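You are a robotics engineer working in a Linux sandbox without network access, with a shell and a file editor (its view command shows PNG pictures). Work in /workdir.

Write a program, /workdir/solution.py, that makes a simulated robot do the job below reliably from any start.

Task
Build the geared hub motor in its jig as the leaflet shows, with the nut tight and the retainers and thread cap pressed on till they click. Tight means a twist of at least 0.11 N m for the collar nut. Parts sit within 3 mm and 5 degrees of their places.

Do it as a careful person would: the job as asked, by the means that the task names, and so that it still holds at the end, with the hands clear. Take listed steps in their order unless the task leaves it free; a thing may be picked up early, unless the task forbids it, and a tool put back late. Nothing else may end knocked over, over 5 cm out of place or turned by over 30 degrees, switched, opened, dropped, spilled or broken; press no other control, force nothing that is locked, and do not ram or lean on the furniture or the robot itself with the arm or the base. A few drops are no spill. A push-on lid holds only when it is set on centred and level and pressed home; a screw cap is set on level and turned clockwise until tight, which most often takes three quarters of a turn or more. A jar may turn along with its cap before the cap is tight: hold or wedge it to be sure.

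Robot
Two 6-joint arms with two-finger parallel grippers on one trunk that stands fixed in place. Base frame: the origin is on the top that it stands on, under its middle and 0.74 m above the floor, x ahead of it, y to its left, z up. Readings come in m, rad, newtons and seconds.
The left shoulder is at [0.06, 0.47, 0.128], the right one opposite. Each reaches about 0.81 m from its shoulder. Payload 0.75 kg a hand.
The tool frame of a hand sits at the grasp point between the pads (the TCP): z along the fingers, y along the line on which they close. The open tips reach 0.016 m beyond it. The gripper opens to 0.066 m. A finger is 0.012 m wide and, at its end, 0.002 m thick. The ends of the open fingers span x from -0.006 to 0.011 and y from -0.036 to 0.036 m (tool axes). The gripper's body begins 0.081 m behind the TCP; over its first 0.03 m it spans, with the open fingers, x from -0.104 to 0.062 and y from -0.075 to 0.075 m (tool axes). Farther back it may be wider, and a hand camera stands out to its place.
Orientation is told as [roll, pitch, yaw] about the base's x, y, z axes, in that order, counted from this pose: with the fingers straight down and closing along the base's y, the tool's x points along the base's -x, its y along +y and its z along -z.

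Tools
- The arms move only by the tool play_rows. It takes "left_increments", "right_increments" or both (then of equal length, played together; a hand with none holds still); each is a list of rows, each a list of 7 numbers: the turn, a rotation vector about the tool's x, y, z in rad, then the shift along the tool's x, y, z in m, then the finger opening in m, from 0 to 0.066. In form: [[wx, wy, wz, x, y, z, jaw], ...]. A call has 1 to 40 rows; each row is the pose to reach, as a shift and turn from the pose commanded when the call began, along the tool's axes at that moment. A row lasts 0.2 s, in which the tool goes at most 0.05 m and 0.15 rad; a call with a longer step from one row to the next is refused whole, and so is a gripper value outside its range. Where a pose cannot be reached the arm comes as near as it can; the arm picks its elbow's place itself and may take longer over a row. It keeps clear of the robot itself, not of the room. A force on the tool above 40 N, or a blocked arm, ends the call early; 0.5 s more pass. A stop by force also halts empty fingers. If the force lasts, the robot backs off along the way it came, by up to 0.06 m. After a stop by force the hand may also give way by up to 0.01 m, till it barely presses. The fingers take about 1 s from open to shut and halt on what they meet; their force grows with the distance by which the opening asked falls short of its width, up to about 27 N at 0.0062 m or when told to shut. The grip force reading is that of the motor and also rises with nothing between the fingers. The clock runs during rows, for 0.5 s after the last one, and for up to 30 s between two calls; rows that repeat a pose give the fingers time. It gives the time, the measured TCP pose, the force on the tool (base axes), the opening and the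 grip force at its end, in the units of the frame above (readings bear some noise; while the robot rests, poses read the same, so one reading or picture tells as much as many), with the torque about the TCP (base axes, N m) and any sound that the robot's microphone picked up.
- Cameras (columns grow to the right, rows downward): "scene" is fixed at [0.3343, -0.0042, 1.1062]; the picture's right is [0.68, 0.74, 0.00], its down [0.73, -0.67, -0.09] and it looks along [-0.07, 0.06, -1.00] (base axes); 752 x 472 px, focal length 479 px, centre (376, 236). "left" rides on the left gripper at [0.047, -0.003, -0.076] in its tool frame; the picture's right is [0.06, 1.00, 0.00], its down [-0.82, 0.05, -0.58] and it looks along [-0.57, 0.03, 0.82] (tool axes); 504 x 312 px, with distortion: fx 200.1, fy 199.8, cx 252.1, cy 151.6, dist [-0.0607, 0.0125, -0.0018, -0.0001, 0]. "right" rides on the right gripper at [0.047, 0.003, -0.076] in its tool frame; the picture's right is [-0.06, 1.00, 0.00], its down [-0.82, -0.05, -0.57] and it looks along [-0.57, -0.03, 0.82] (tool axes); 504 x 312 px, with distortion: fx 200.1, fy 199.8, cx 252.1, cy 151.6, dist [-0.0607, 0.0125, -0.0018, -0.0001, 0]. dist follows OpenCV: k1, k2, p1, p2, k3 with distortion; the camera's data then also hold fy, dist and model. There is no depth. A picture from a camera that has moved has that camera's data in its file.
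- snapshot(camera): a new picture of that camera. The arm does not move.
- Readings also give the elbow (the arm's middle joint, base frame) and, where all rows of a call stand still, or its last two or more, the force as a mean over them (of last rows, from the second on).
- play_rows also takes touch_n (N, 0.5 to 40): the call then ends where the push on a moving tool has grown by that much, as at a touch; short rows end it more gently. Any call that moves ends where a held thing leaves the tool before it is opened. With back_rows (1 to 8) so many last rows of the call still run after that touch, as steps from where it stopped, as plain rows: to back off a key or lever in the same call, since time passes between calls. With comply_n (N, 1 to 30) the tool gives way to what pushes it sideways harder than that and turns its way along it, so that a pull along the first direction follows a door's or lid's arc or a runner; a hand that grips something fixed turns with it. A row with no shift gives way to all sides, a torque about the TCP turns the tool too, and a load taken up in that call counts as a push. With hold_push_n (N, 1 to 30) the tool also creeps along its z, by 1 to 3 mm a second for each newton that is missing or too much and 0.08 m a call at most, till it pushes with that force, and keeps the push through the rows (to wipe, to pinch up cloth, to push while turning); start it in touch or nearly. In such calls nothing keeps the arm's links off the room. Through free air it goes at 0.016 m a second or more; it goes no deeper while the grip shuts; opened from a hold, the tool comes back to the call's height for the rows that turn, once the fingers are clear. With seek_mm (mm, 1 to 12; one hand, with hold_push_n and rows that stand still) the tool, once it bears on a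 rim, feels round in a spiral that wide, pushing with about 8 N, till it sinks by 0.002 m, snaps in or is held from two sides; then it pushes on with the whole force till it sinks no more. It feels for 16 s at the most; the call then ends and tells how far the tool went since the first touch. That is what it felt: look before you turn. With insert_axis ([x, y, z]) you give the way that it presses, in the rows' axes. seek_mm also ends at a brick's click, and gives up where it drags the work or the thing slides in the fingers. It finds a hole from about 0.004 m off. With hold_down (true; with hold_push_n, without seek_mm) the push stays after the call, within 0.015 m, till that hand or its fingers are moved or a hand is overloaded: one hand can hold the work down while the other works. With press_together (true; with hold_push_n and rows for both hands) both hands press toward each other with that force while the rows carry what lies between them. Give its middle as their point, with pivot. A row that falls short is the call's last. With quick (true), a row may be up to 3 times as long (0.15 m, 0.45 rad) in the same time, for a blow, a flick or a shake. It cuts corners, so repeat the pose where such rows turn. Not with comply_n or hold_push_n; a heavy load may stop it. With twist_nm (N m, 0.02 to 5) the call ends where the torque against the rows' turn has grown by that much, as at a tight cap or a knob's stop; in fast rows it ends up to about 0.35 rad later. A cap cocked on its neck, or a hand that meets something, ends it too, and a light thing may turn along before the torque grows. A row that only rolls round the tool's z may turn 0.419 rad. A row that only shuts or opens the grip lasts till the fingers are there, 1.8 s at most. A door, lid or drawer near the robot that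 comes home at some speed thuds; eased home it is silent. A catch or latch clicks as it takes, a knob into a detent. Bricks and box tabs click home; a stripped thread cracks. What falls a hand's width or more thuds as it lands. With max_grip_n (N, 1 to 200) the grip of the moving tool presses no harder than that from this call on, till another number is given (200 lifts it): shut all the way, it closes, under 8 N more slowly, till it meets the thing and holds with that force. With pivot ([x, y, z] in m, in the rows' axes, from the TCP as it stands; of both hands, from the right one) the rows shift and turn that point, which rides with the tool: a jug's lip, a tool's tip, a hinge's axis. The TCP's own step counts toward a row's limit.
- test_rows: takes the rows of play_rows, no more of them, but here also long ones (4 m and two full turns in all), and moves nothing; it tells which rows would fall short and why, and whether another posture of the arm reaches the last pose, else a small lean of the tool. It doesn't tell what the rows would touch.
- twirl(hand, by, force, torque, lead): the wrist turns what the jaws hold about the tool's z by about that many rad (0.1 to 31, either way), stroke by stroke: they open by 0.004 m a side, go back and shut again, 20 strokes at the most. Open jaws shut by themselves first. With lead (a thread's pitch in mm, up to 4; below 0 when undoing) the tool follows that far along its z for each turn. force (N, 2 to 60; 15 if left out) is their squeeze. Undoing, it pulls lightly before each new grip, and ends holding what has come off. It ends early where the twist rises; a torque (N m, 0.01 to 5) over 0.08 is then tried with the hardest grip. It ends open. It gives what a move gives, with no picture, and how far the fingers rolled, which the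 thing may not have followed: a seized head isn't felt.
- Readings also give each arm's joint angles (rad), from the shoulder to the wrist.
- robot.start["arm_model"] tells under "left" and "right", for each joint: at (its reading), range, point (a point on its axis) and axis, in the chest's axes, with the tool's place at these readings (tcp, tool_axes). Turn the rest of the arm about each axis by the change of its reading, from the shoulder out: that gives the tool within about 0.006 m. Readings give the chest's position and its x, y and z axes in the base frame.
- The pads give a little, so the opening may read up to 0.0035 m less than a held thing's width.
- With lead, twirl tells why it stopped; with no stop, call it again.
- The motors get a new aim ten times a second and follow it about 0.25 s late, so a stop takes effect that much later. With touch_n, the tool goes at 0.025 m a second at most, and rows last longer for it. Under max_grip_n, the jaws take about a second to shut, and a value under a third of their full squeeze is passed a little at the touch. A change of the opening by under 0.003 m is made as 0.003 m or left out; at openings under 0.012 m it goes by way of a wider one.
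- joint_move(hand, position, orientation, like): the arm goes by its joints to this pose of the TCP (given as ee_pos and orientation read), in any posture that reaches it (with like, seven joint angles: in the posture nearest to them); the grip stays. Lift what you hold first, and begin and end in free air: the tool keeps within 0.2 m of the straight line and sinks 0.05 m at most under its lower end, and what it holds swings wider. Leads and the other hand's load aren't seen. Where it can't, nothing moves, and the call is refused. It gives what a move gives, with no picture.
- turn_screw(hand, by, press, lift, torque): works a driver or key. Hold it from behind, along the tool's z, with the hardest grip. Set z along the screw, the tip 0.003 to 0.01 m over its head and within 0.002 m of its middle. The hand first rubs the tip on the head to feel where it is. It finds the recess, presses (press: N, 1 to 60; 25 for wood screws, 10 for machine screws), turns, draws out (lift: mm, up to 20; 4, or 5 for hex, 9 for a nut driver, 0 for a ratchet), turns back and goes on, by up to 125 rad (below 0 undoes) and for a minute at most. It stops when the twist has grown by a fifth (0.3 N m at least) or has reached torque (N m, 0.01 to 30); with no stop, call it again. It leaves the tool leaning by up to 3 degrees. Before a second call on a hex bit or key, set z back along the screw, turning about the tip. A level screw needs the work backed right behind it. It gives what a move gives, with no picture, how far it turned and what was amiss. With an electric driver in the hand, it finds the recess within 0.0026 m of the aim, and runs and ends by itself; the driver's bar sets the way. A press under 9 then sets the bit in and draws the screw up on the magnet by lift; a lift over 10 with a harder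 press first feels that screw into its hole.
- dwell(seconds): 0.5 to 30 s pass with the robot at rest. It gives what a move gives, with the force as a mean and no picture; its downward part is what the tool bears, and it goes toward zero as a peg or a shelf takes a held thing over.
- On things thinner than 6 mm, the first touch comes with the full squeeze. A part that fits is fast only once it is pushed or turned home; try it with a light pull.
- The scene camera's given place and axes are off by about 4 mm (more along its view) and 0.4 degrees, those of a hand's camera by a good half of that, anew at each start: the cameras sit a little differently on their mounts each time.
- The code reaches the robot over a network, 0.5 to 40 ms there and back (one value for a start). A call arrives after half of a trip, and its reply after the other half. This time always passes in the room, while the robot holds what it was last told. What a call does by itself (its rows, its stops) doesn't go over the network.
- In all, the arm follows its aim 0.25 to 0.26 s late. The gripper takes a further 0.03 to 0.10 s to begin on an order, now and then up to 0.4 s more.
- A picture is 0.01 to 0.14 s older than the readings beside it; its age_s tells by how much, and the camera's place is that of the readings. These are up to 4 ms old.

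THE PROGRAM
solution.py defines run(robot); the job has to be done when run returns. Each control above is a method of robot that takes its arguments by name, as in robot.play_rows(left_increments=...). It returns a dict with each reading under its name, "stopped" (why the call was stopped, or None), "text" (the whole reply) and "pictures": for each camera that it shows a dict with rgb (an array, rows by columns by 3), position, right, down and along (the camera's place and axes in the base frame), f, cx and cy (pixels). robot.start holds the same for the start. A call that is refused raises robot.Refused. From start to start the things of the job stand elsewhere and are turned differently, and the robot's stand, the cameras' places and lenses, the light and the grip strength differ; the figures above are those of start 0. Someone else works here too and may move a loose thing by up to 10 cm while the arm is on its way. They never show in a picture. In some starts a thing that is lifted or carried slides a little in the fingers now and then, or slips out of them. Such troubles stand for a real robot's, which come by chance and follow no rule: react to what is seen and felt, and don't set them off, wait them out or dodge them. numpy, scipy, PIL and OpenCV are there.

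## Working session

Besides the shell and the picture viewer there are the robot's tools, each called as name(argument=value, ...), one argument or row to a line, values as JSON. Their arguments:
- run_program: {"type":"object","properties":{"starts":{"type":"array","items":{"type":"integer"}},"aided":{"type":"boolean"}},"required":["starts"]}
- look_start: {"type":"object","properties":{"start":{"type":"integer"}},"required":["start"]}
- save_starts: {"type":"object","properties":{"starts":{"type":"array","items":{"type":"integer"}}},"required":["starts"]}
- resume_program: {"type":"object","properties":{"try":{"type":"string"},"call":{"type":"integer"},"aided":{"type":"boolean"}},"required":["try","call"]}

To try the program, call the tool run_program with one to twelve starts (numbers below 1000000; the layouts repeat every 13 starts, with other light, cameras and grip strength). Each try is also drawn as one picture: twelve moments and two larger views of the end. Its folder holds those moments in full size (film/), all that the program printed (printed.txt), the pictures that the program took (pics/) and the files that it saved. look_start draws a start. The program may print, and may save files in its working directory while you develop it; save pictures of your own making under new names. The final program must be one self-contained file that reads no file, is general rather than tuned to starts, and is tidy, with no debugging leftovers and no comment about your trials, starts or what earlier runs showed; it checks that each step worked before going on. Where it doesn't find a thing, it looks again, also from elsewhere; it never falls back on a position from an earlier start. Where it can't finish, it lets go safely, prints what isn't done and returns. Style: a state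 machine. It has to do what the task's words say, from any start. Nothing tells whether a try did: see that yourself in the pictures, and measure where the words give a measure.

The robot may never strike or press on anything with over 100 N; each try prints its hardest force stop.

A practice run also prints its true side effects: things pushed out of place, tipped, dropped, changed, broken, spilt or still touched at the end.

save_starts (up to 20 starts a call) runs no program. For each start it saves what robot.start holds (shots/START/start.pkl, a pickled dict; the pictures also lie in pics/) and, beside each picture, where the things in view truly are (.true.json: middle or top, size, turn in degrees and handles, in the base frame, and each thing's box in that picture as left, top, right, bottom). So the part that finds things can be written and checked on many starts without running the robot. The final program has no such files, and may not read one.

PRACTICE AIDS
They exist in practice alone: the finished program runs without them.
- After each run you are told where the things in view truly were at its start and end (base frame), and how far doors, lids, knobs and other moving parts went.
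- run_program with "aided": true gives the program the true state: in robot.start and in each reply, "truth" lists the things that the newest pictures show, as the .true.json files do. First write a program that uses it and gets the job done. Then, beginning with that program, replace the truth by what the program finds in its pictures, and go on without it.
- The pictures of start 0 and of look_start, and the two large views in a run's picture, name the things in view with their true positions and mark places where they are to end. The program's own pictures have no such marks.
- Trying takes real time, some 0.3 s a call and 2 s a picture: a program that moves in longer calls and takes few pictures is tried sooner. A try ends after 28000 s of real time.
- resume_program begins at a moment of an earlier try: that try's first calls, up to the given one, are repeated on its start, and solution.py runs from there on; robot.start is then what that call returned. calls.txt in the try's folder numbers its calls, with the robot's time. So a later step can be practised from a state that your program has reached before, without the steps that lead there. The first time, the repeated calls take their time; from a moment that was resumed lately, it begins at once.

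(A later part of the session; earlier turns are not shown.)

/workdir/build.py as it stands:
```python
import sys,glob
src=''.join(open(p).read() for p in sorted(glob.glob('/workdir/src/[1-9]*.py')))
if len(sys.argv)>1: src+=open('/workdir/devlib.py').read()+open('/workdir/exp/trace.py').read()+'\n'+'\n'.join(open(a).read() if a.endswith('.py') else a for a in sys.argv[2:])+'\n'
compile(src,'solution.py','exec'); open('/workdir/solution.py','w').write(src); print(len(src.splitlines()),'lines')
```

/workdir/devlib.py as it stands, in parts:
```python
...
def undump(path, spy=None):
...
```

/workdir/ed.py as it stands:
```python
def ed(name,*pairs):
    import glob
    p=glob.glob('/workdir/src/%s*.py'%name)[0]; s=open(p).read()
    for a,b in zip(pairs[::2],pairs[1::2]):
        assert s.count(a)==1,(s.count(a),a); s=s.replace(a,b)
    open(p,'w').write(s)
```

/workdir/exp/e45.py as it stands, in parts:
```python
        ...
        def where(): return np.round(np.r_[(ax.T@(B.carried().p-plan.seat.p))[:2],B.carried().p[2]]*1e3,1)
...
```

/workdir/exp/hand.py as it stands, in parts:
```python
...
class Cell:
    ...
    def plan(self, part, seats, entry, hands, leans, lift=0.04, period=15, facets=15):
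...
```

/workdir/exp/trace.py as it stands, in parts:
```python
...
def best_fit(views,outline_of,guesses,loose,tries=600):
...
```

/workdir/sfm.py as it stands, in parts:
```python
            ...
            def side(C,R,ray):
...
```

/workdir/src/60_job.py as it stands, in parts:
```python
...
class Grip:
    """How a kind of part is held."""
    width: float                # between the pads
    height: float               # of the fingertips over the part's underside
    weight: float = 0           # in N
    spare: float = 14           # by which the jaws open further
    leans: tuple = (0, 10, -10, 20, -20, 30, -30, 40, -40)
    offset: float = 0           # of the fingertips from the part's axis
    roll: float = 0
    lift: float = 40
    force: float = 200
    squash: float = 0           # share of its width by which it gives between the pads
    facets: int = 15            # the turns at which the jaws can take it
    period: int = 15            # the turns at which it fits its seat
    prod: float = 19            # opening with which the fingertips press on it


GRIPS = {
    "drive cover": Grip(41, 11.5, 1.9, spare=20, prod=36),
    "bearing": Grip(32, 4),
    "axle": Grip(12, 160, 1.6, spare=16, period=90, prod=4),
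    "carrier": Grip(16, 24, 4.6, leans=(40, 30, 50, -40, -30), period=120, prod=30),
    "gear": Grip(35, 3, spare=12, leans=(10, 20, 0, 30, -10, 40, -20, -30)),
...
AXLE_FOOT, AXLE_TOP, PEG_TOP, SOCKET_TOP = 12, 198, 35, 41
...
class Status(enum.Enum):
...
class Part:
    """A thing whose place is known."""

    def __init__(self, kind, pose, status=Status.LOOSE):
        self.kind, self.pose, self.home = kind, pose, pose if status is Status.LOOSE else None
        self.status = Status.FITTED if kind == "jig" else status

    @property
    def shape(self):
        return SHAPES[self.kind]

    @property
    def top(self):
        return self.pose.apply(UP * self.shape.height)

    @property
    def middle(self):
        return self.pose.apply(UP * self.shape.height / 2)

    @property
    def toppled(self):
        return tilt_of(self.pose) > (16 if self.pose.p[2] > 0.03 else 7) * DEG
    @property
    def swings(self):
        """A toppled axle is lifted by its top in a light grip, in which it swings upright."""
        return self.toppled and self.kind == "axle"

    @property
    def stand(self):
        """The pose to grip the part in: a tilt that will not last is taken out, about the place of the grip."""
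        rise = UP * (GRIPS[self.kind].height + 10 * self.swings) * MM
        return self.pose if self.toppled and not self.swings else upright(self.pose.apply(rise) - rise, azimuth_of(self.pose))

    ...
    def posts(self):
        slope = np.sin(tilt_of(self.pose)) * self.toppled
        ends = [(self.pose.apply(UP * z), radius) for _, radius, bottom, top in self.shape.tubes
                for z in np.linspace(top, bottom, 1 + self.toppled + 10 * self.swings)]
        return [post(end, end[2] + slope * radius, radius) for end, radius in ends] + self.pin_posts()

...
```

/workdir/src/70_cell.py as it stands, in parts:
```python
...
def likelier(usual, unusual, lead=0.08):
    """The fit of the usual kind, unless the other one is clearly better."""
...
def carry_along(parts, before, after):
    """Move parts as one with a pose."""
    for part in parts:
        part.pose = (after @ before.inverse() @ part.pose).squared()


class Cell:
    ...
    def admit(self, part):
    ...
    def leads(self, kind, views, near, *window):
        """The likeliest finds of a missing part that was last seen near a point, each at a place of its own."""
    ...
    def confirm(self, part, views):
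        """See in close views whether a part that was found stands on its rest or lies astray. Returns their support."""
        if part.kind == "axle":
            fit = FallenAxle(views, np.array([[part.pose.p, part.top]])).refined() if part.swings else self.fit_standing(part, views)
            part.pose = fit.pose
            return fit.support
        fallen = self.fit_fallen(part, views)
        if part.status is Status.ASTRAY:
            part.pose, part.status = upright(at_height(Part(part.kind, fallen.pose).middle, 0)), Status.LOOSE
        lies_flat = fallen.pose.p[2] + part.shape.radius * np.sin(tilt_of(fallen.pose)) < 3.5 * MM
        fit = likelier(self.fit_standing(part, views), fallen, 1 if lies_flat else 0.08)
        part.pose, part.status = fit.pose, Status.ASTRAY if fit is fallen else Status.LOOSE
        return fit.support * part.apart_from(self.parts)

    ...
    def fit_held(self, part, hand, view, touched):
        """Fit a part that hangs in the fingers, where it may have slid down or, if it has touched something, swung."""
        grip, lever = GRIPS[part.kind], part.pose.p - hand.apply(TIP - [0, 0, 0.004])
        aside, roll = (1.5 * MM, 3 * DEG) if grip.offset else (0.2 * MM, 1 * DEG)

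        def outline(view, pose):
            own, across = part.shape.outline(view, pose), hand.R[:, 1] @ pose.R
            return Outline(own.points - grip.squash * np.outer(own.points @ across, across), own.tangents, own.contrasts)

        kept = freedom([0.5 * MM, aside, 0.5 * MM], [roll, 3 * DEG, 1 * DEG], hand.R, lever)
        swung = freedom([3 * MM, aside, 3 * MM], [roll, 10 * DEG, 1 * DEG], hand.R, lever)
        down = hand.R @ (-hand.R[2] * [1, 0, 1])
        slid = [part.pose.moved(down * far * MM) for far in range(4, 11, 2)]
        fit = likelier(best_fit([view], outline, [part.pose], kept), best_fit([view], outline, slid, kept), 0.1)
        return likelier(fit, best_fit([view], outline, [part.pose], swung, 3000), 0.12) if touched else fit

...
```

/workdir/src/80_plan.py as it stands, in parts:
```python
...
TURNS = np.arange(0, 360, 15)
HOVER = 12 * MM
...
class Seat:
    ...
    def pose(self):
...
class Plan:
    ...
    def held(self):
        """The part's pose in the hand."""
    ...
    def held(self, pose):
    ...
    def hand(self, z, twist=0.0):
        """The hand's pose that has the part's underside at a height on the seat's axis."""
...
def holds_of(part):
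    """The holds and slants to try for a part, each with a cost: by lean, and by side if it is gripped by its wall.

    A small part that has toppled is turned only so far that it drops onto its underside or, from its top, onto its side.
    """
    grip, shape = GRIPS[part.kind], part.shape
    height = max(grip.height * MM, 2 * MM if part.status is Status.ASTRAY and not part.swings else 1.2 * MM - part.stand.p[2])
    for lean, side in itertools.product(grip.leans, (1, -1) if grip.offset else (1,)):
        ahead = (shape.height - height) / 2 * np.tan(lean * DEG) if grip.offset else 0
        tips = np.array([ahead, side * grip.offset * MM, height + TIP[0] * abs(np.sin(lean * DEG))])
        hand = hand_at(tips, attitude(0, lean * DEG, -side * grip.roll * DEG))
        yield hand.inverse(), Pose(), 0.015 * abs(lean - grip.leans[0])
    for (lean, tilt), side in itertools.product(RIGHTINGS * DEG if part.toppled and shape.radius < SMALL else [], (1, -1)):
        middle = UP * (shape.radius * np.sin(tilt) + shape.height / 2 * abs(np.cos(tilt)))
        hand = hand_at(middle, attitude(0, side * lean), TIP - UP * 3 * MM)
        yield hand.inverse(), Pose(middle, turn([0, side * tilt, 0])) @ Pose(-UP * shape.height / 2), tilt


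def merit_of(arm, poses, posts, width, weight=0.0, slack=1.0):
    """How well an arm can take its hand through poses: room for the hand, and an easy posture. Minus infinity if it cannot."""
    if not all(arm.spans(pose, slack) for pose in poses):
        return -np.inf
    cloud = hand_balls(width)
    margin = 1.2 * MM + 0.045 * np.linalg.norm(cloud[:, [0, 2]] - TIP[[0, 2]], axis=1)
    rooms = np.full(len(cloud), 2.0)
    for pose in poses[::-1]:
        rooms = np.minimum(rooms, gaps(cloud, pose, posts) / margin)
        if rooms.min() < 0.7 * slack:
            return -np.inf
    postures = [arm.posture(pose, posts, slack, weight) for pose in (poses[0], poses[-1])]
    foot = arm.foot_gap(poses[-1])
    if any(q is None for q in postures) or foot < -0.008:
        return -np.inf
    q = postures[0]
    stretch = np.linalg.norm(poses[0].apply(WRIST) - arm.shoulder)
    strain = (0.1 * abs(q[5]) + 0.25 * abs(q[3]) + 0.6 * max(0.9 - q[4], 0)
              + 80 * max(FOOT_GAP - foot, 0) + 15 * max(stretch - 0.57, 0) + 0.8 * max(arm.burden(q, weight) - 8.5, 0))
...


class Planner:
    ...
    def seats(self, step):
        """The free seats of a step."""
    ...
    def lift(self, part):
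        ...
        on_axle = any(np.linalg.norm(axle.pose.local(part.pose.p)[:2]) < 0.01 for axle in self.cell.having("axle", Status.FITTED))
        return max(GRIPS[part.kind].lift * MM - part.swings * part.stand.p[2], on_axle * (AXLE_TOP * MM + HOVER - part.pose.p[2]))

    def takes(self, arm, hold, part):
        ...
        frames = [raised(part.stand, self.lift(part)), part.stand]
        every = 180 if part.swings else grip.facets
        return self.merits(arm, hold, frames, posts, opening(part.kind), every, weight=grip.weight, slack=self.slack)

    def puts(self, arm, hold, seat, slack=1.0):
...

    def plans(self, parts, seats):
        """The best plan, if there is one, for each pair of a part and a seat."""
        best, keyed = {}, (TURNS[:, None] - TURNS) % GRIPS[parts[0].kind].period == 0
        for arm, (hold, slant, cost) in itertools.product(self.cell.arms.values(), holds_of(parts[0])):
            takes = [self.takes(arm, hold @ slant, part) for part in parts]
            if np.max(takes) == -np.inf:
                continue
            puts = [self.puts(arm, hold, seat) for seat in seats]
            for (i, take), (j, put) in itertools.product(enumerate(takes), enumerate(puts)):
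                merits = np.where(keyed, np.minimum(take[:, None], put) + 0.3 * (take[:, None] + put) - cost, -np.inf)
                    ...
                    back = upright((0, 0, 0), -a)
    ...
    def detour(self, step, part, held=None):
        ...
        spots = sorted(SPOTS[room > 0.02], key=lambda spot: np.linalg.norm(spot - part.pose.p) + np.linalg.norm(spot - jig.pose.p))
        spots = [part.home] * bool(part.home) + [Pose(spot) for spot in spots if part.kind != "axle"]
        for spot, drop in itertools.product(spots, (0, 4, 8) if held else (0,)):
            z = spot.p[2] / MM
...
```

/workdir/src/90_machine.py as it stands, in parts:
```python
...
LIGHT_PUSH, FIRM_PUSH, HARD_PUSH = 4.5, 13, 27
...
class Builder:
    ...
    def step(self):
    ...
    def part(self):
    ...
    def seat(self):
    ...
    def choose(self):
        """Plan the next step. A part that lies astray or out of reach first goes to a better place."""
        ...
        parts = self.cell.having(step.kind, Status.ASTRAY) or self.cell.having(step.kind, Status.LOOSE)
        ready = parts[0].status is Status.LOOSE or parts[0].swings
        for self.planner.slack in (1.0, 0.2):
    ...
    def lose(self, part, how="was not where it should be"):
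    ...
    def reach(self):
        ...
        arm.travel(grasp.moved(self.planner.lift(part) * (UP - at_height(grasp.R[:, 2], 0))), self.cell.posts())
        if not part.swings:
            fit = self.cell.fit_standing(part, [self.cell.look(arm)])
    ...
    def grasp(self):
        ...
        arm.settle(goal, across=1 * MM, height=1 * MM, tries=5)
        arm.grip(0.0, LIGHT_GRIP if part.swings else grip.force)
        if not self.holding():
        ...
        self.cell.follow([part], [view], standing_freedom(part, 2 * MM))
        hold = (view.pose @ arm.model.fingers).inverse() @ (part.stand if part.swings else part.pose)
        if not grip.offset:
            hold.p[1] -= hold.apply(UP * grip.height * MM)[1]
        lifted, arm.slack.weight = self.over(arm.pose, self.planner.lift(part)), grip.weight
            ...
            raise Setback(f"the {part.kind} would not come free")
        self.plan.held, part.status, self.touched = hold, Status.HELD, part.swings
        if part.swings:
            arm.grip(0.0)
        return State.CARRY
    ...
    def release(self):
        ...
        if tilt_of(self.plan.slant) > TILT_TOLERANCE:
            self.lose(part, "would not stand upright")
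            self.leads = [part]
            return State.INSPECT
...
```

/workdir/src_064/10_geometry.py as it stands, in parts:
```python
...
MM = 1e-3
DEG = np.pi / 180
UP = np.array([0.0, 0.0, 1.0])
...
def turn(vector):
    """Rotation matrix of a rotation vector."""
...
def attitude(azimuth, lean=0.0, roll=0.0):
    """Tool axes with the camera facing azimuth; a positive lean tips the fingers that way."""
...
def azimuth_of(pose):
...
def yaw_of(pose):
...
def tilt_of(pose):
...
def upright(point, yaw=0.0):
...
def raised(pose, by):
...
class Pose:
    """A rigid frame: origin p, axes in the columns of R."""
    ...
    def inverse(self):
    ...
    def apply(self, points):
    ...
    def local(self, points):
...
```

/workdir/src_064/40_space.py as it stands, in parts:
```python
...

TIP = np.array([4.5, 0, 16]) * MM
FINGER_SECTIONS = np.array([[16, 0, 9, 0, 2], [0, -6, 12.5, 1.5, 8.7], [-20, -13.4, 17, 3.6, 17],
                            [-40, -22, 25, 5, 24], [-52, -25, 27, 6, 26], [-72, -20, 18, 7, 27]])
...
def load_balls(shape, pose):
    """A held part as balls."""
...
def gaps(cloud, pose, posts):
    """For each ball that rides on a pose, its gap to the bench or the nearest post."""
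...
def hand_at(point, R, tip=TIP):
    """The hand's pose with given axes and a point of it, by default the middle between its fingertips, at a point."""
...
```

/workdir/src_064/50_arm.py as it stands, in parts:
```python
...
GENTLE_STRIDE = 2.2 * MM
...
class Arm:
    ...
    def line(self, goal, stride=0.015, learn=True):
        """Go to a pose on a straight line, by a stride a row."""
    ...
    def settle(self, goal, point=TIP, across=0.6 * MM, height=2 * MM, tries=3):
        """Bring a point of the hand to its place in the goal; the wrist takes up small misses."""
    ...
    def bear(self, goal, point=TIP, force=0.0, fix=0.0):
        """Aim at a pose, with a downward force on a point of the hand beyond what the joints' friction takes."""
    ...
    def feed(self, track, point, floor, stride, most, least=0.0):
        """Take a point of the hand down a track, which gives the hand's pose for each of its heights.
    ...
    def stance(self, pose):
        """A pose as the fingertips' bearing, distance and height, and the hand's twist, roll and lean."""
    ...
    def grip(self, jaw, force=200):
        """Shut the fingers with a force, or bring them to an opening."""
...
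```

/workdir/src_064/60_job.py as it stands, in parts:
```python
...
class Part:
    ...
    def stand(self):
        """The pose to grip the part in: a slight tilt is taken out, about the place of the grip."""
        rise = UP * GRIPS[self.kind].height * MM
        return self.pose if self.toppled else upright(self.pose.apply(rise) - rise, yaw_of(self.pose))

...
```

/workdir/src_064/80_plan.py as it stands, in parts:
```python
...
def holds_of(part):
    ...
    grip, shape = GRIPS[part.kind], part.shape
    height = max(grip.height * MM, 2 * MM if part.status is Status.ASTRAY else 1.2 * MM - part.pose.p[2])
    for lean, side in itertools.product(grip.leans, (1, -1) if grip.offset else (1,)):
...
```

View /workdir/v/a.png

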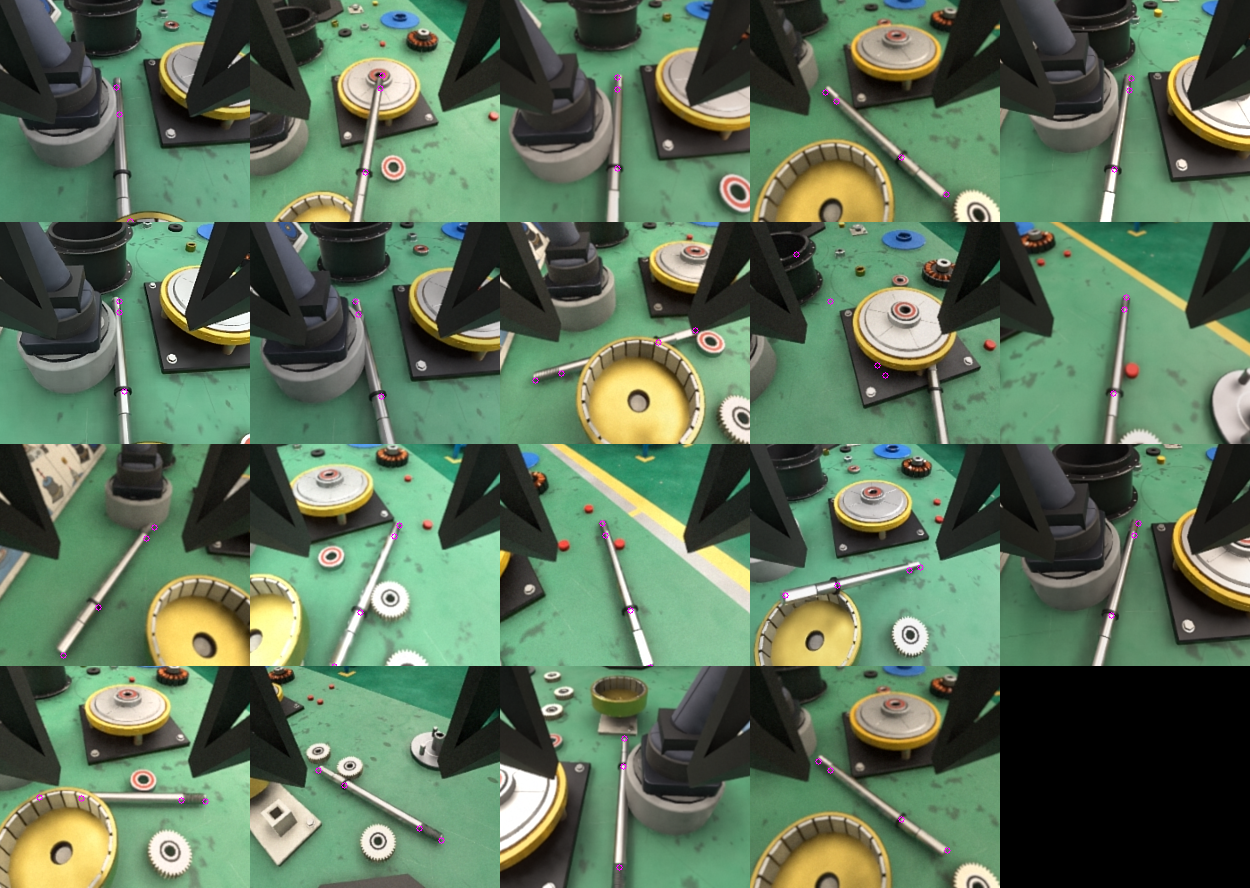

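```bash
cd /workdir && cp -r src src_067 && python - <<'E'
from ed import ed
ed('60','''    def swings(self):
        """A toppled axle is lifted by its top in a light grip, in which it swings upright."""
        return self.toppled and self.kind == "axle"
''','''    def is_fallen_axle(self):
        return self.kind == "axle" and self.toppled
''','''        """The pose to grip the part in: a tilt that will not last is taken out, about the place of the grip."""
        rise = UP * (GRIPS[self.kind].height + 10 * self.swings) * MM
        return self.pose if self.toppled and not self.swings else upright(self.pose.apply(rise) - rise, azimuth_of(self.pose))''',
'''        """The pose to grip the part in: a slight tilt is taken out, about the place of the grip."""
        rise = UP * GRIPS[self.kind].height * MM
        return self.pose if self.toppled else upright(self.pose.apply(rise) - rise, yaw_of(self.pose))''',
'10 * self.swings)]','10 * self.is_fallen_axle)]')
ed('70','if part.swings else self.fit_standing','if part.toppled else self.fit_standing',
'''        return likelier(fit, best_fit([view], outline, [part.pose], swung, 3000), 0.12) if touched else fit''',
'''        swings = [hand @ Pose(GRIP_POINT, turn([0, angle * DEG, 0])) @ Pose(-GRIP_POINT) @ hand.inverse() @ part.pose for angle in grip.swings]
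        return likelier(fit, best_fit([view], outline, swings, swung, 3000), 0.12) if touched else fit''',
'hand.apply(TIP - [0, 0, 0.004])','hand.apply(GRIP_POINT)')
ed('40','TIP = np.array([4.5, 0, 16]) * MM\n','TIP, GRIP_POINT = np.array([[4.5, 0, 16], [4.5, 0, 12]]) * MM\n')
ed('60','''    prod: float = 19 ''','''    swings: tuple = (0,)        # the turns about the line of the grip round which it is looked for
    prod: float = 19 ''','spare=16, period=90, prod=4','spare=16, period=90, swings=(0, 20, -20, 40, -40), prod=4')
ed('80','''    A small part that has toppled is turned only so far that it drops onto its underside or, from its top, onto its side.
    """
''','''    A small part that has toppled is turned only so far that it drops onto its underside or, from its top, onto its side.
    """
''',
'if part.status is Status.ASTRAY and not part.swings else 1.2 * MM - part.stand.p[2])','if part.status is Status.ASTRAY else 1.2 * MM - part.pose.p[2])',
'''def merit_of(arm,''','''def fallen_axle_holds(part, to_bench):
    """The same for a fallen axle. It is moved level, held anywhere, or lifted by its top, about which it swings upright."""
    top, places = UP * 170 * MM, (96, 60, 36, 20) if to_bench else (170,)
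    slant = (Pose(UP * 13 * MM, turn([0, 90 * DEG, 0])) if to_bench else Pose(top, turn([0, tilt_of(part.pose), 0]))) @ Pose(-top)
    for lean, azimuth, place in itertools.product(np.array([0, 10, -10, 20, -20, 30]) * DEG, (0, np.pi), places):
        tips = slant.apply(UP * place * MM) + UP * (TIP[0] * abs(np.sin(lean)) - 4.5 * MM)
        tips[2] += max(6 * MM - part.pose.apply(UP * place * MM)[2], 0)
        yield hand_at(tips, attitude(azimuth, lean)).inverse(), slant, abs(lean) + 0.01 * abs(place - places[0])


def merit_of(arm,''',
'''        return max(GRIPS[part.kind].lift * MM - part.swings * part.stand.p[2], on_axle * (AXLE_TOP * MM + HOVER - part.pose.p[2]))''',
'''        over_axle = (on_axle or part.is_fallen_axle) * (AXLE_TOP * MM + HOVER - min(part.pose.p[2], part.top[2]))
        return max(GRIPS[part.kind].lift * MM, over_axle)''',
'every = 180 if part.swings else grip.facets','every = 360 if part.is_fallen_axle else grip.facets',
'''        for arm, (hold, slant, cost) in itertools.product(self.cell.arms.values(), holds_of(parts[0])):
''','''        laid_down = parts[0].is_fallen_axle and seats[0].step.base == "bench"
        holds = fallen_axle_holds(parts[0], laid_down) if parts[0].is_fallen_axle else holds_of(parts[0])
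        for arm, (hold, slant, cost) in itertools.product(self.cell.arms.values(), holds):
''',
'''            puts = [self.puts(arm, hold, seat) for seat in seats]
''','''            puts = [self.puts(arm, hold, seat) + (self.lies(parts[0], slant, seat) if laid_down else 0) for seat in seats]
''',
'''    def plans(self, parts, seats):''','''    def lies(self, part, slant, seat):
        """For each turn, minus infinity if there is no room to lay a part down."""
        cloud, posts = load_balls(part.shape, slant), self.cell.posts(part)
        return np.where([gaps(cloud, seat.pose @ upright((0, 0, 0), angle), posts).min() > 0 for angle in TURNS * DEG], 0, -np.inf)

    def plans(self, parts, seats):''',
'''        spots = [part.home] * bool(part.home) + [Pose(spot) for spot in spots if part.kind != "axle"]
''','''        spots = [Pose(spot) for spot in spots if part.kind != "axle" or part.toppled]
        spots = [part.home] * bool(part.home and not part.is_fallen_axle) + spots
''',
'''    @property
    def grasp(self):''','''    @property
    def swings(self):
        """Whether the part is lifted in a light grip, so that it swings upright."""
        return self.part.is_fallen_axle and self.seat.step.base != "bench"

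    @property
    def grasp(self):''')
ed('90','or parts[0].swings','or parts[0].is_fallen_axle','if not part.swings:','if not part.is_fallen_axle:','LIGHT_GRIP if part.swings','LIGHT_GRIP if self.plan.swings',
'@ (part.stand if part.swings else part.pose)','@ part.pose',
'''        self.plan.held, part.status, self.touched = hold, Status.HELD, part.swings
        if part.swings:
''','''        self.plan.held, part.status, self.touched = hold, Status.HELD, self.plan.swings
        if self.plan.swings:
            self.plan.slant = Pose()
''',
'hold.p[1] -= hold.apply(UP * grip.height * MM)[1]','hold.p[1] -= hold.apply(UP * hold.local(TIP)[2])[1]',
'''            self.lose(part, "would not stand upright")
''','''            part.pose, part.status = part.pose @ self.plan.slant, Status.ASTRAY
            self.lose(part, "would not stand upright")
''')
E
cat > t89.py <<'E'
from vp import *
T=[]
for name,B,V,W,p,c in undump('v/axcases.pkl'):
    if A and name not in A: continue
    C=B.cell; L=C.leads('axle',V,p,p[:2]-.18,p[:2]+.18); part=min(L,key=lambda l:np.linalg.norm(l.middle-c)); part.home=B.lost.home; C.admit(part)
    if name not in('066_1','067_4'): s=C.confirm(part,W)
    t=time.time(); r=B.choose(); P=B.plan
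    print(name,np.round(part.pose.p*1e3),np.round(part.top*1e3),'%.0fs'%(time.time()-t),*([B.arm.hand,P.seat.step.base,'m%.1f'%P.merit,'h%.0f'%(P.held.local(TIP)[2]*1e3),np.round(B.arm.stance(P.grasp)[3:]/DEG),'z%.1f'%(P.grasp.apply(TIP)[2]*1e3)] if P else []),end=' ')
    if P and not P.swings:
        part.pose=raised(P.hand(0)@P.held,-.006); t=time.time(); B.choose(); Q=B.plan; print('->',np.round(part.pose.p*1e3),np.round(part.top*1e3),Q and Q.swings,end='')
    print()
E
python t89.py
```

```text
066_1 [  60. -110.   11.] [51. 76.  2.] 1s right bench m1.7 h36 [2. 0. 7.] z5.2 -> [ 310. -100.    7.] [ 124. -100.    7.] True
066_3 [ 103. -150.   65.] [177.  20.  72.] 1s left bearing m4.4 h170 [-37.   0.  -0.] z66.8 
066_5 [ 54. -92.  12.] [63. 94.  4.] 0s left bearing m2.0 h170 [-3.  0. 10.] z2.3 
066_6 [ 159. -202.   15.] [ 59. -45.   4.] 0s right bearing m2.4 h170 [-146.    0.  -10.] z2.3 
066_11 [  35. -120.   14.] [71. 62.  2.] 1s right bench m2.3 h36 [-14.   0.   6.] z7.9 -> [ -30. -140.    7.] [ 156. -140.    7.] True
067_0 [  53. -105.   16.] [52. 80.  1.] 7s right bench m1.0 h36 [-1.  0. 15.] z10.4 -> [ 390. -100.    7.] [ 204. -100.    7.] True
067_1 [ 73. -97.  11.] [37. 85.  7.] 1s right bench m2.1 h36 [-168.    0.   -9.] z6.4 -> [ 310. -100.    7.] [ 124. -100.    7.] True
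067_3 [150. -69.  11.] [ -30. -115.    3.] 2s right bench m3.5 h20 [-66.   0.   2.] z5.6 -> [ 390. -100.    7.] [ 204. -100.    7.] True
067_4 [128. -32. 118.] [191. -56. -56.] 2s right bench m3.2 h60 [80.  0. 49.] z60.9 -> [ 350. -140.    7.] [ 164. -140.    7.] True
067_5 [ 225. -203.    7.] [356. -71.   7.] 0s right bearing m4.1 h170 [-8.  0. 20.] z4.3 
067_6 [ -46. -214.    7.] [ 27. -43.   4.] 2s right bench m2.8 h20 [-43.   0.   9.] z2.8 -> [ 140. -310.    7.] [ 140. -124.    7.] True
067_7 [ 114. -184.   12.] [242. -49.   5.] 0s right bearing m3.3 h170 [-21.   0.  10.] z2.3 
067_8 [ 292. -151.   14.] [359.  22.   5.] 0s right bearing m3.2 h170 [10.  0. 20.] z3.0 
065_1 [  54. -130.   90.] [210. -78.   2.] 0s right bearing m3.9 h171 [-52.   0.  20.] z6.9 
065_11 [  27. -103.    9.] [78. 75.  2.] 3s right bench m2.9 h20 [160.   0. -18.] z5.3 -> [ 390. -180.    7.] [ 204. -180.    7.] True
065_3 [ 41. -73.   4.] [ 219. -128.    8.] 0s right bearing m3.9 h170 [-85.   0.  10.] z4.1 
065_4 [ 186. -255.    8.] [ 202. -440.    8.] 2s right bench m4.1 h96 [ 53.  -0. -10.] z4.4 -> [ 350. -180.    7.] [ 164. -180.    7.] True
065_5 [ 57. -77.  15.] [ 56. 108.   6.] 1s right bench m1.8 h20 [-0.  0. 17.] z11.1 -> [ 310. -180.    7.] [ 124. -180.    7.] True
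065_6 [ 167. -190.   15.] [ 52. -44.   4.] 0s right bearing m2.8 h170 [-142.    0.  -20.] z3.0 
```

```bash
cd /workdir && python - <<'E'
from ed import ed
ed('90','''        """Turn a keyed part to and fro while it bears on its socket. Returns whether it has sunk in."""
        for by in np.repeat([4, -4, 4], [11, 22, 11]) * DEG:
            self.plan.spin += by
            self.arm.bear(self.plan.hand(z - 3 * MM), self.plan.hold.p, LIGHT_PUSH)
''','''        """Try a keyed part on its socket at turn after turn. Returns whether it has sunk in."""
        for by in np.repeat([6, -6, 6], [7, 14, 7]) * DEG:
            self.plan.spin += by
            self.arm.line(self.plan.hand(z + 4 * MM), learn=False)
            self.arm.settle(self.plan.hand(z + 3 * MM), self.plan.hold.p, across=0.4 * MM)
            self.arm.feed(self.plan.hand, self.plan.hold.p, z - 4 * MM, GENTLE_STRIDE, LIGHT_PUSH)
''')
E
grep -n "swings" exp/trace.py; python build.py dev exp/slip.py "KINDS={'axle':1}" "UNTIL=3" "SHARE=(.4,.95)" "SEED=1"
```

```text
2811 lines
```

run_program(
  starts=[0,1,3,4,5,6,7,8],
  aided=true,
)

```text
start 0: the program ran to its end; ended at 1423 s after 1160 calls; force stops 0; side effects: none; picture: runs/068_start0/film.png
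truly, at the start (base frame, m): drive cover middle [0.31, -0.119, 0.009], turned 90.0 degrees; sealed bearing middle [0.157, -0.111, 0.005], turned 121.0 degrees; long axle middle [0.065, -0.235, 0.101], turned 90.0 degrees; planet carrier middle [0.295, -0.278, 0.019], turned 61.0 degrees; planet gear middle [0.158, -0.186, 0.006], turned 77.0 degrees; planet gear middle [0.198, -0.254, 0.006], turned 71.0 degrees; planet gear middle [0.101, -0.345, 0.006], turned 58.0 degrees; rotor bell middle [0.065, -0.15, 0.034], turned 90.0 degrees; small stator middle [0.3, 0.19, 0.019], turned 85.0 degrees; hub shell middle [0.013, 0.153, 0.046], turned 70.0 degrees; top cover middle [0.309, 0.307, 0.008], turned 93.0 degrees; sealed bearing middle [0.178, 0.17, 0.005], turned 122.0 degrees; dust seal middle [0.206, 0.344, 0.005], turned 107.0 degrees; brass spacer middle [0.208, 0.233, 0.007], turned 60.0 degrees; thick washer middle [0.2, 0.425, 0.016], turned 90.0 degrees; gear retainer middle [0.272, 0.124, 0.005], turned 80.0 degrees
truly, at the end (base frame, m): drive cover middle [0.17, 0.04, 0.049], turned 106.0 degrees; sealed bearing middle [0.157, -0.111, 0.005], turned 121.0 degrees; long axle middle [0.17, 0.041, 0.105], turned -93.0 degrees; planet carrier middle [0.295, -0.278, 0.019], turned 61.0 degrees; planet gear middle [0.158, -0.186, 0.006], turned 77.0 degrees; planet gear middle [0.198, -0.254, 0.006], turned 71.0 degrees; planet gear middle [0.101, -0.345, 0.006], turned 58.0 degrees; rotor bell middle [0.065, -0.15, 0.034], turned 92.0 degrees; small stator middle [0.3, 0.19, 0.019], turned 85.0 degrees; hub shell middle [0.013, 0.153, 0.046], turned 70.0 degrees; top cover middle [0.309, 0.307, 0.008], turned 93.0 degrees; sealed bearing middle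 [0.17, 0.04, 0.055], turned 123.0 degrees; dust seal middle [0.206, 0.344, 0.005], turned 107.0 degrees; brass spacer middle [0.208, 0.233, 0.007], turned 60.0 degrees; thick washer middle [0.2, 0.425, 0.016], turned 90.0 degrees; gear retainer middle [0.272, 0.124, 0.005], turned 80.0 degrees
The hub motor is built.
calls 1160 real 1901 cpu 146 mem 376 2DROP 2reco 2sear 2insp 2detour 2insp 2gras:SLIPx2 2insex6 2set_ 2insex3

start 1: the program ran to its end; ended at 1418 s after 1127 calls; force stops 0; side effects: none; picture: runs/068_start1/film.png
truly, at the start (base frame, m): drive cover middle [0.277, -0.144, 0.009], turned 92.0 degrees; sealed bearing middle [0.056, -0.065, 0.005], turned 90.0 degrees; long axle middle [0.065, -0.235, 0.101], turned 90.0 degrees; planet carrier middle [0.315, -0.28, 0.019], turned 111.0 degrees; planet gear middle [0.159, -0.161, 0.006], turned 62.0 degrees; planet gear middle [0.172, -0.229, 0.006], turned 60.0 degrees; planet gear middle [0.125, -0.311, 0.006], turned 98.0 degrees; rotor bell middle [0.065, -0.15, 0.034], turned 90.0 degrees; small stator middle [0.32, 0.188, 0.019], turned 105.0 degrees; hub shell middle [0.035, 0.194, 0.046], turned 72.0 degrees; top cover middle [0.303, 0.323, 0.008], turned 88.0 degrees; sealed bearing middle [0.169, 0.23, 0.005], turned 123.0 degrees; dust seal middle [0.168, 0.371, 0.005], turned 100.0 degrees; brass spacer middle [0.108, 0.358, 0.007], turned 97.0 degrees; thick washer middle [0.2, 0.425, 0.016], turned 90.0 degrees; gear retainer middle [0.361, 0.022, 0.005], turned 87.0 degrees
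truly, at the end (base frame, m): drive cover middle [0.17, 0.04, 0.049], turned 106.0 degrees; sealed bearing middle [0.17, 0.04, 0.055], turned 104.0 degrees; long axle middle [-0.15, -0.239, 0.008], turned -4.0 degrees; planet carrier middle [0.315, -0.28, 0.019], turned 111.0 degrees; planet gear middle [0.159, -0.161, 0.006], turned 62.0 degrees; planet gear middle [0.172, -0.229, 0.006], turned 60.0 degrees; planet gear middle [0.125, -0.311, 0.006], turned 98.0 degrees; rotor bell middle [0.065, -0.15, 0.034], turned 90.0 degrees; small stator middle [0.32, 0.188, 0.019], turned 105.0 degrees; hub shell middle [0.035, 0.194, 0.046], turned 72.0 degrees; top cover middle [0.303, 0.323, 0.008], turned 88.0 degrees; sealed bearing middle [0.169, 0.23, 0.005], turned 123.0 degrees; dust seal middle [0.168, 0.371, 0.005], turned 100.0 degrees; brass spacer middle [0.108, 0.358, 0.007], turned 97.0 degrees; thick washer middle [0.2, 0.425, 0.016], turned 90.0 degrees; gear retainer middle [0.361, 0.022, 0.005], turned 87.0 degrees
Stopped: the axle was not where it should be. Not fitted: axle.
calls 1127 real 2085 cpu 151 mem 371 2DROP 2reco 2sear 2insp 2detour 2insp 2insex6 2set_ 2insex3 2reac 2searx2 2inspx3

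start 3: the program ran to its end; ended at 2361 s after 2042 calls; force stops 0; side effects: none; picture: runs/068_start3/film.png
truly, at the start (base frame, m): drive cover middle [0.299, -0.14, 0.009], turned 96.0 degrees; sealed bearing middle [0.156, -0.081, 0.005], turned 109.0 degrees; long axle middle [0.065, -0.235, 0.101], turned 90.0 degrees; planet carrier middle [0.324, -0.304, 0.019], turned 101.0 degrees; planet gear middle [0.154, -0.163, 0.006], turned 94.0 degrees; planet gear middle [0.146, -0.247, 0.006], turned 104.0 degrees; planet gear middle [0.068, -0.314, 0.006], turned 81.0 degrees; rotor bell middle [0.065, -0.15, 0.034], turned 90.0 degrees; small stator middle [0.317, 0.183, 0.019], turned 77.0 degrees; hub shell middle [0.022, 0.229, 0.046], turned 85.0 degrees; top cover middle [0.312, 0.321, 0.008], turned 98.0 degrees; sealed bearing middle [0.144, 0.219, 0.005], turned 106.0 degrees; dust seal middle [0.146, 0.283, 0.005], turned 85.0 degrees; brass spacer middle [0.125, 0.337, 0.007], turned 74.0 degrees; thick washer middle [0.2, 0.425, 0.016], turned 90.0 degrees; gear retainer middle [0.362, 0.026, 0.005], turned 109.0 degrees
truly, at the end (base frame, m): drive cover middle [0.17, 0.04, 0.049], turned 127.0 degrees; sealed bearing middle [0.156, -0.081, 0.005], turned 109.0 degrees; long axle middle [0.065, -0.235, 0.101], turned 68.0 degrees; planet carrier middle [0.324, -0.304, 0.019], turned 101.0 degrees; planet gear middle [0.154, -0.163, 0.006], turned 94.0 degrees; planet gear middle [0.146, -0.247, 0.006], turned 104.0 degrees; planet gear middle [0.068, -0.314, 0.006], turned 81.0 degrees; rotor bell middle [0.065, -0.15, 0.034], turned 84.0 degrees; small stator middle [0.317, 0.183, 0.019], turned 77.0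 degrees; hub shell middle [0.022, 0.229, 0.046], turned 85.0 degrees; top cover middle [0.312, 0.321, 0.008], turned 98.0 degrees; sealed bearing middle [0.17, 0.04, 0.055], turned 92.0 degrees; dust seal middle [0.146, 0.283, 0.005], turned 85.0 degrees; brass spacer middle [0.125, 0.337, 0.007], turned 74.0 degrees; thick washer middle [0.2, 0.425, 0.016], turned 90.0 degrees; gear retainer middle [0.362, 0.026, 0.005], turned 109.0 degrees
Stopped: the axle would not go in. Not fitted: axle.
calls 2042 real 3403 cpu 191 mem 409 2DROP 2reco 2sear 2inspx3 2sear 2inspx2 2detour 2gras:SLIP 2detour 2insp 2inse 2inse:SHORT 2alig:SHORTx2 2inse 2alig:SHORT 2set_:SHORT 2alig:SHORT 2inse 2alig:SHORTx3 2set_ 2insex7 2set_ 2insex7 2set_ 2inse 2set_ 2inse

start 4: the program ran to its end; ended at 943 s after 655 calls; force stops 0; side effects: none; picture: runs/068_start4/film.png
truly, at the start (base frame, m): drive cover middle [0.329, -0.217, 0.009], turned 87.0 degrees; sealed bearing middle [0.236, -0.151, 0.005], turned 96.0 degrees; long axle middle [0.115, -0.285, 0.101], turned 90.0 degrees; planet carrier middle [0.343, -0.372, 0.019], turned 64.0 degrees; planet gear middle [0.22, -0.225, 0.006], turned 122.0 degrees; planet gear middle [0.228, -0.288, 0.006], turned 83.0 degrees; planet gear middle [0.169, -0.387, 0.006], turned 82.0 degrees; rotor bell middle [0.115, -0.2, 0.034], turned 90.0 degrees; small stator middle [0.352, 0.104, 0.019], turned 89.0 degrees; hub shell middle [0.062, 0.16, 0.046], turned 95.0 degrees; top cover middle [0.351, 0.282, 0.008], turned 102.0 degrees; sealed bearing middle [0.269, 0.111, 0.005], turned 87.0 degrees; dust seal middle [0.105, 0.3, 0.005], turned 91.0 degrees; brass spacer middle [0.204, 0.165, 0.007], turned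 83.0 degrees; thick washer middle [0.25, 0.375, 0.016], turned 90.0 degrees; gear retainer middle [0.332, -0.094, 0.005], turned 76.0 degrees
truly, at the end (base frame, m): drive cover middle [0.22, -0.01, 0.049], turned 117.0 degrees; sealed bearing middle [0.22, -0.009, 0.055], turned 111.0 degrees; long axle middle [0.068, -0.021, 0.008], turned 18.0 degrees; planet carrier middle [0.343, -0.372, 0.019], turned 64.0 degrees; planet gear middle [0.22, -0.225, 0.006], turned 122.0 degrees; planet gear middle [0.228, -0.288, 0.006], turned 83.0 degrees; planet gear middle [0.169, -0.387, 0.006], turned 82.0 degrees; rotor bell middle [0.115, -0.201, 0.034], turned 91.0 degrees; small stator middle [0.352, 0.104, 0.019], turned 89.0 degrees; hub shell middle [0.062, 0.16, 0.046], turned 95.0 degrees; top cover middle [0.351, 0.282, 0.008], turned 102.0 degrees; sealed bearing middle [0.269, 0.111, 0.005], turned 87.0 degrees; dust seal middle [0.105, 0.3, 0.005], turned 91.0 degrees; brass spacer middle [0.204, 0.165, 0.007], turned 83.0 degrees; thick washer middle [0.25, 0.375, 0.016], turned 90.0 degrees; gear retainer middle [0.332, -0.094, 0.005], turned 76.0 degrees
Stopped: the axle was not where it should be. Not fitted: axle.
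calls 655 real 1319 cpu 141 mem 378 2DROP 2reco 2sear 2inspx3 2sear 2insp 2gras:s_did_not_get_the_axle 2gras:SLIP 2insex7 2checx2 2sear 2inspx3

start 5: the program ran to its end; ended at 676 s after 375 calls; force stops 0; side effects: none; picture: runs/068_start5/film.png
truly, at the start (base frame, m): drive cover middle [0.311, -0.124, 0.009], turned 79.0 degrees; planet carrier middle [0.342, -0.267, 0.019], turned 90.0 degrees; planet gear middle [0.183, -0.151, 0.006], turned 57.0 degrees; planet gear middle [0.18, -0.22, 0.006], turned 120.0 degrees; planet gear middle [0.229, -0.298, 0.006], turned 70.0 degrees; rotor bell middle [0.065, -0.15, 0.034], turned 90.0 degrees; small stator middle [0.317, 0.181, 0.019], turned 103.0 degrees; hub shell middle [0.047, 0.225, 0.046], turned 108.0 degrees; top cover middle [0.296, 0.323, 0.008], turned 83.0 degrees; sealed bearing middle [0.187, 0.223, 0.005], turned 108.0 degrees; dust seal middle [0.17, 0.368, 0.005], turned 86.0 degrees; brass spacer middle [0.179, 0.281, 0.007], turned 95.0 degrees; thick washer middle [0.2, 0.425, 0.016], turned 90.0 degrees; gear retainer middle [0.219, -0.1, 0.005], turned 93.0 degrees; gear retainer middle [0.347, 0.105, 0.005], turned 54.0 degrees; gear retainer middle [0.294, 0.108, 0.005], turned 104.0 degrees
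truly, at the end (base frame, m): drive cover middle [0.17, 0.04, 0.049], turned 93.0 degrees; sealed bearing middle [0.159, -0.072, 0.005], turned 90.0 degrees; long axle middle [0.06, -0.272, 0.051], turned 179.0 degrees; planet carrier middle [0.342, -0.267, 0.019], turned 90.0 degrees; planet gear middle [0.195, -0.162, 0.006], turned 54.0 degrees; planet gear middle [0.18, -0.22, 0.006], turned 120.0 degrees; planet gear middle [0.229, -0.298, 0.006], turned 70.0 degrees; rotor bell middle [0.065, -0.148, 0.036], turned 91.0 degrees; small stator middle [0.317, 0.181, 0.019], turned 103.0 degrees; hub shell middle [0.047, 0.225, 0.046], turned 108.0 degrees; top cover middle [0.296, 0.323, 0.008], turned 83.0 degrees; sealed bearing middle [0.17, 0.041, 0.055], turned 78.0 degrees; dust seal middle [0.17, 0.368, 0.005], turned 86.0 degrees; brass spacer middle [0.179, 0.281, 0.007], turned 95.0 degrees; thick washer middle [0.2, 0.425, 0.016], turned 90.0 degrees; gear retainer middle [0.228, -0.107, 0.005], turned 96.0 degrees
Stopped: the axle was not where it should be. Not fitted: axle.
calls 375 real 992 cpu 144 mem 348 2DROP 2reco 2sear 2inspx2 2insex6 2set_ 2gras:s_did_not_get_the_axle 2reac 2sear 2inspx3 2sear 2inspx3

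start 6: the program ran to its end; ended at 760 s after 318 calls; force stops 1, the hardest at 41 N; side effects: none; picture: runs/068_start6/film.png
truly, at the start (base frame, m): drive cover middle [0.288, -0.176, 0.009], turned 98.0 degrees; sealed bearing middle [0.155, -0.162, 0.005], turned 82.0 degrees; long axle middle [0.065, -0.285, 0.101], turned 90.0 degrees; planet carrier middle [0.301, -0.304, 0.019], turned 87.0 degrees; planet gear middle [0.18, -0.222, 0.006], turned 87.0 degrees; planet gear middle [0.215, -0.283, 0.006], turned 80.0 degrees; planet gear middle [0.249, -0.391, 0.006], turned 109.0 degrees; rotor bell middle [0.065, -0.2, 0.034], turned 90.0 degrees; small stator middle [0.322, 0.105, 0.019], turned 84.0 degrees; hub shell middle [0.006, 0.179, 0.046], turned 71.0 degrees; top cover middle [0.279, 0.258, 0.008], turned 93.0 degrees; sealed bearing middle [0.19, 0.134, 0.005], turned 63.0 degrees; dust seal middle [0.181, 0.232, 0.005], turned 108.0 degrees; brass spacer middle [0.041, 0.308, 0.007], turned 81.0 degrees; thick washer middle [0.2, 0.375, 0.016], turned 90.0 degrees; gear retainer middle [0.305, -0.056, 0.005], turned 86.0 degrees
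truly, at the end (base frame, m): drive cover middle [0.17, -0.01, 0.049], turned 129.0 degrees; sealed bearing middle [0.17, -0.01, 0.058], turned 96.0 degrees; long axle middle [0.065, -0.285, 0.101], turned 90.0 degrees; planet carrier middle [0.301, -0.304, 0.019], turned 87.0 degrees; planet gear middle [0.18, -0.222, 0.006], turned 87.0 degrees; planet gear middle [0.215, -0.283, 0.006], turned 80.0 degrees; planet gear middle [0.249, -0.391, 0.006], turned 109.0 degrees; rotor bell middle [0.065, -0.2, 0.034], turned 90.0 degrees; small stator middle [0.322, 0.105, 0.019], turned 84.0 degrees; hub shell middle [0.006, 0.179, 0.046], turned 71.0 degrees; top cover middle [0.279, 0.258, 0.008], turned 93.0 degrees; sealed bearing middle [0.19, 0.134, 0.005], turned 63.0 degrees; dust seal middle [0.181, 0.232, 0.005], turned 108.0 degrees; brass spacer middle [0.041, 0.308, 0.007], turned 81.0 degrees; thick washer middle [0.2, 0.375, 0.016], turned 90.0 degrees; gear retainer middle [0.305, -0.056, 0.005], turned 86.0 degrees
Stopped: the bearing was not where it should be. Not fitted: bearing, axle.
calls 318 real 1129 cpu 260 mem 572 0reac 0sear 0insp 1inse 1pres 1pres:FORCE 1ASTRAY 1detour 1gras:id_not_get_the_bearing 1detour 1gras:id_not_get_the_bearing 1detour 1gras:id_not_get_the_bearing 1reco 1sear 1inspx2 1searx2

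start 7: the program ran to its end; ended at 557 s after 235 calls; force stops 0; side effects: none; picture: runs/068_start7/film.png
truly, at the start (base frame, m): drive cover middle [0.291, -0.172, 0.009], turned 78.0 degrees; sealed bearing middle [0.142, -0.071, 0.005], turned 87.0 degrees; long axle middle [0.065, -0.235, 0.101], turned 90.0 degrees; planet carrier middle [0.306, -0.302, 0.019], turned 90.0 degrees; planet gear middle [0.172, -0.134, 0.006], turned 104.0 degrees; planet gear middle [0.172, -0.21, 0.006], turned 113.0 degrees; planet gear middle [0.166, -0.296, 0.006], turned 130.0 degrees; rotor bell middle [0.065, -0.15, 0.034], turned 90.0 degrees; small stator middle [0.33, 0.154, 0.019], turned 89.0 degrees; hub shell middle [0.016, 0.147, 0.046], turned 76.0 degrees; top cover middle [0.32, 0.304, 0.008], turned 91.0 degrees; sealed bearing middle [0.176, 0.157, 0.005], turned 98.0 degrees; dust seal middle [0.178, 0.266, 0.005], turned 57.0 degrees; brass spacer middle [-0.005, 0.325, 0.007], turned 118.0 degrees; thick washer middle [0.2, 0.425, 0.016], turned 90.0 degrees; gear retainer middle [0.329, -0.071, 0.005], turned 123.0 degrees
truly, at the end (base frame, m): drive cover middle [0.17, 0.04, 0.049], turned 61.0 degrees; sealed bearing middle [0.142, -0.071, 0.005], turned 87.0 degrees; long axle middle [0.079, 0.046, 0.008], turned 171.0 degrees; planet carrier middle [0.306, -0.302, 0.019], turned 90.0 degrees; planet gear middle [0.172, -0.134, 0.006], turned 104.0 degrees; planet gear middle [0.172, -0.21, 0.006], turned 113.0 degrees; planet gear middle [0.166, -0.296, 0.006], turned 130.0 degrees; rotor bell middle [0.065, -0.15, 0.034], turned 90.0 degrees; small stator middle [0.33, 0.154, 0.019], turned 89.0 degrees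; hub shell middle [0.016, 0.147, 0.046], turned 76.0 degrees; top cover middle [0.32, 0.304, 0.008], turned 91.0 degrees; sealed bearing middle [0.17, 0.041, 0.056], turned 97.0 degrees; dust seal middle [0.178, 0.266, 0.005], turned 57.0 degrees; brass spacer middle [-0.005, 0.325, 0.007], turned 118.0 degrees; thick washer middle [0.2, 0.425, 0.016], turned 90.0 degrees; gear retainer middle [0.329, -0.071, 0.005], turned 123.0 degrees
Stopped: the axle lies where no arm can take it. Not fitted: axle.
calls 235 real 863 cpu 159 mem 352 0gras:SLIP 2DROP 2reco 2sear 2insp 2sear 2inspx2 2sear 2inspx3

start 8: the program ran to its end; ended at 673 s after 291 calls; force stops 0; side effects: none; picture: runs/068_start8/film.png
truly, at the start (base frame, m): drive cover middle [0.302, -0.142, 0.009], turned 74.0 degrees; sealed bearing middle [0.176, -0.073, 0.005], turned 85.0 degrees; long axle middle [0.065, -0.235, 0.101], turned 90.0 degrees; planet carrier middle [0.281, -0.313, 0.019], turned 76.0 degrees; planet gear middle [0.171, -0.174, 0.006], turned 105.0 degrees; planet gear middle [0.154, -0.251, 0.006], turned 78.0 degrees; planet gear middle [0.156, -0.31, 0.006], turned 86.0 degrees; rotor bell middle [0.065, -0.15, 0.034], turned 90.0 degrees; small stator middle [0.296, 0.191, 0.019], turned 98.0 degrees; hub shell middle [-0.007, 0.168, 0.046], turned 90.0 degrees; top cover middle [0.304, 0.332, 0.008], turned 87.0 degrees; sealed bearing middle [0.158, 0.227, 0.005], turned 122.0 degrees; dust seal middle [0.173, 0.303, 0.005], turned 117.0 degrees; brass spacer middle [0.059, 0.305, 0.007], turned 59.0 degrees; thick washer middle [0.2, 0.425, 0.016], turned 90.0 degrees; gear retainer middle [0.335, -0.019, 0.005], turned 50.0 degrees
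truly, at the end (base frame, m): drive cover middle [0.17, 0.04, 0.049], turned 89.0 degrees; sealed bearing middle [0.176, -0.073, 0.005], turned 85.0 degrees; long axle middle [0.077, 0.039, 0.014], turned -18.0 degrees; planet carrier middle [0.281, -0.313, 0.019], turned 76.0 degrees; planet gear middle [0.171, -0.174, 0.006], turned 105.0 degrees; planet gear middle [0.154, -0.251, 0.006], turned 78.0 degrees; planet gear middle [0.156, -0.31, 0.006], turned 86.0 degrees; rotor bell middle [0.065, -0.15, 0.034], turned 90.0 degrees; small stator middle [0.296, 0.191, 0.019], turned 98.0 degrees; hub shell middle [-0.007, 0.168, 0.046], turned 90.0 degrees; top cover middle [0.304, 0.332, 0.008], turned 87.0 degrees; sealed bearing middle [0.17, 0.04, 0.055], turned 106.0 degrees; dust seal middle [0.173, 0.303, 0.005], turned 117.0 degrees; brass spacer middle [0.059, 0.305, 0.007], turned 59.0 degrees; thick washer middle [0.2, 0.425, 0.016], turned 90.0 degrees; gear retainer middle [0.335, -0.019, 0.005], turned 50.0 degrees
Stopped: the axle slipped out of the fingers. Not fitted: axle.
calls 291 real 962 cpu 147 mem 369 2DROP 2reco 2sear 2inspx3 2sear 2inspx3 2sear 2inspx3
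```

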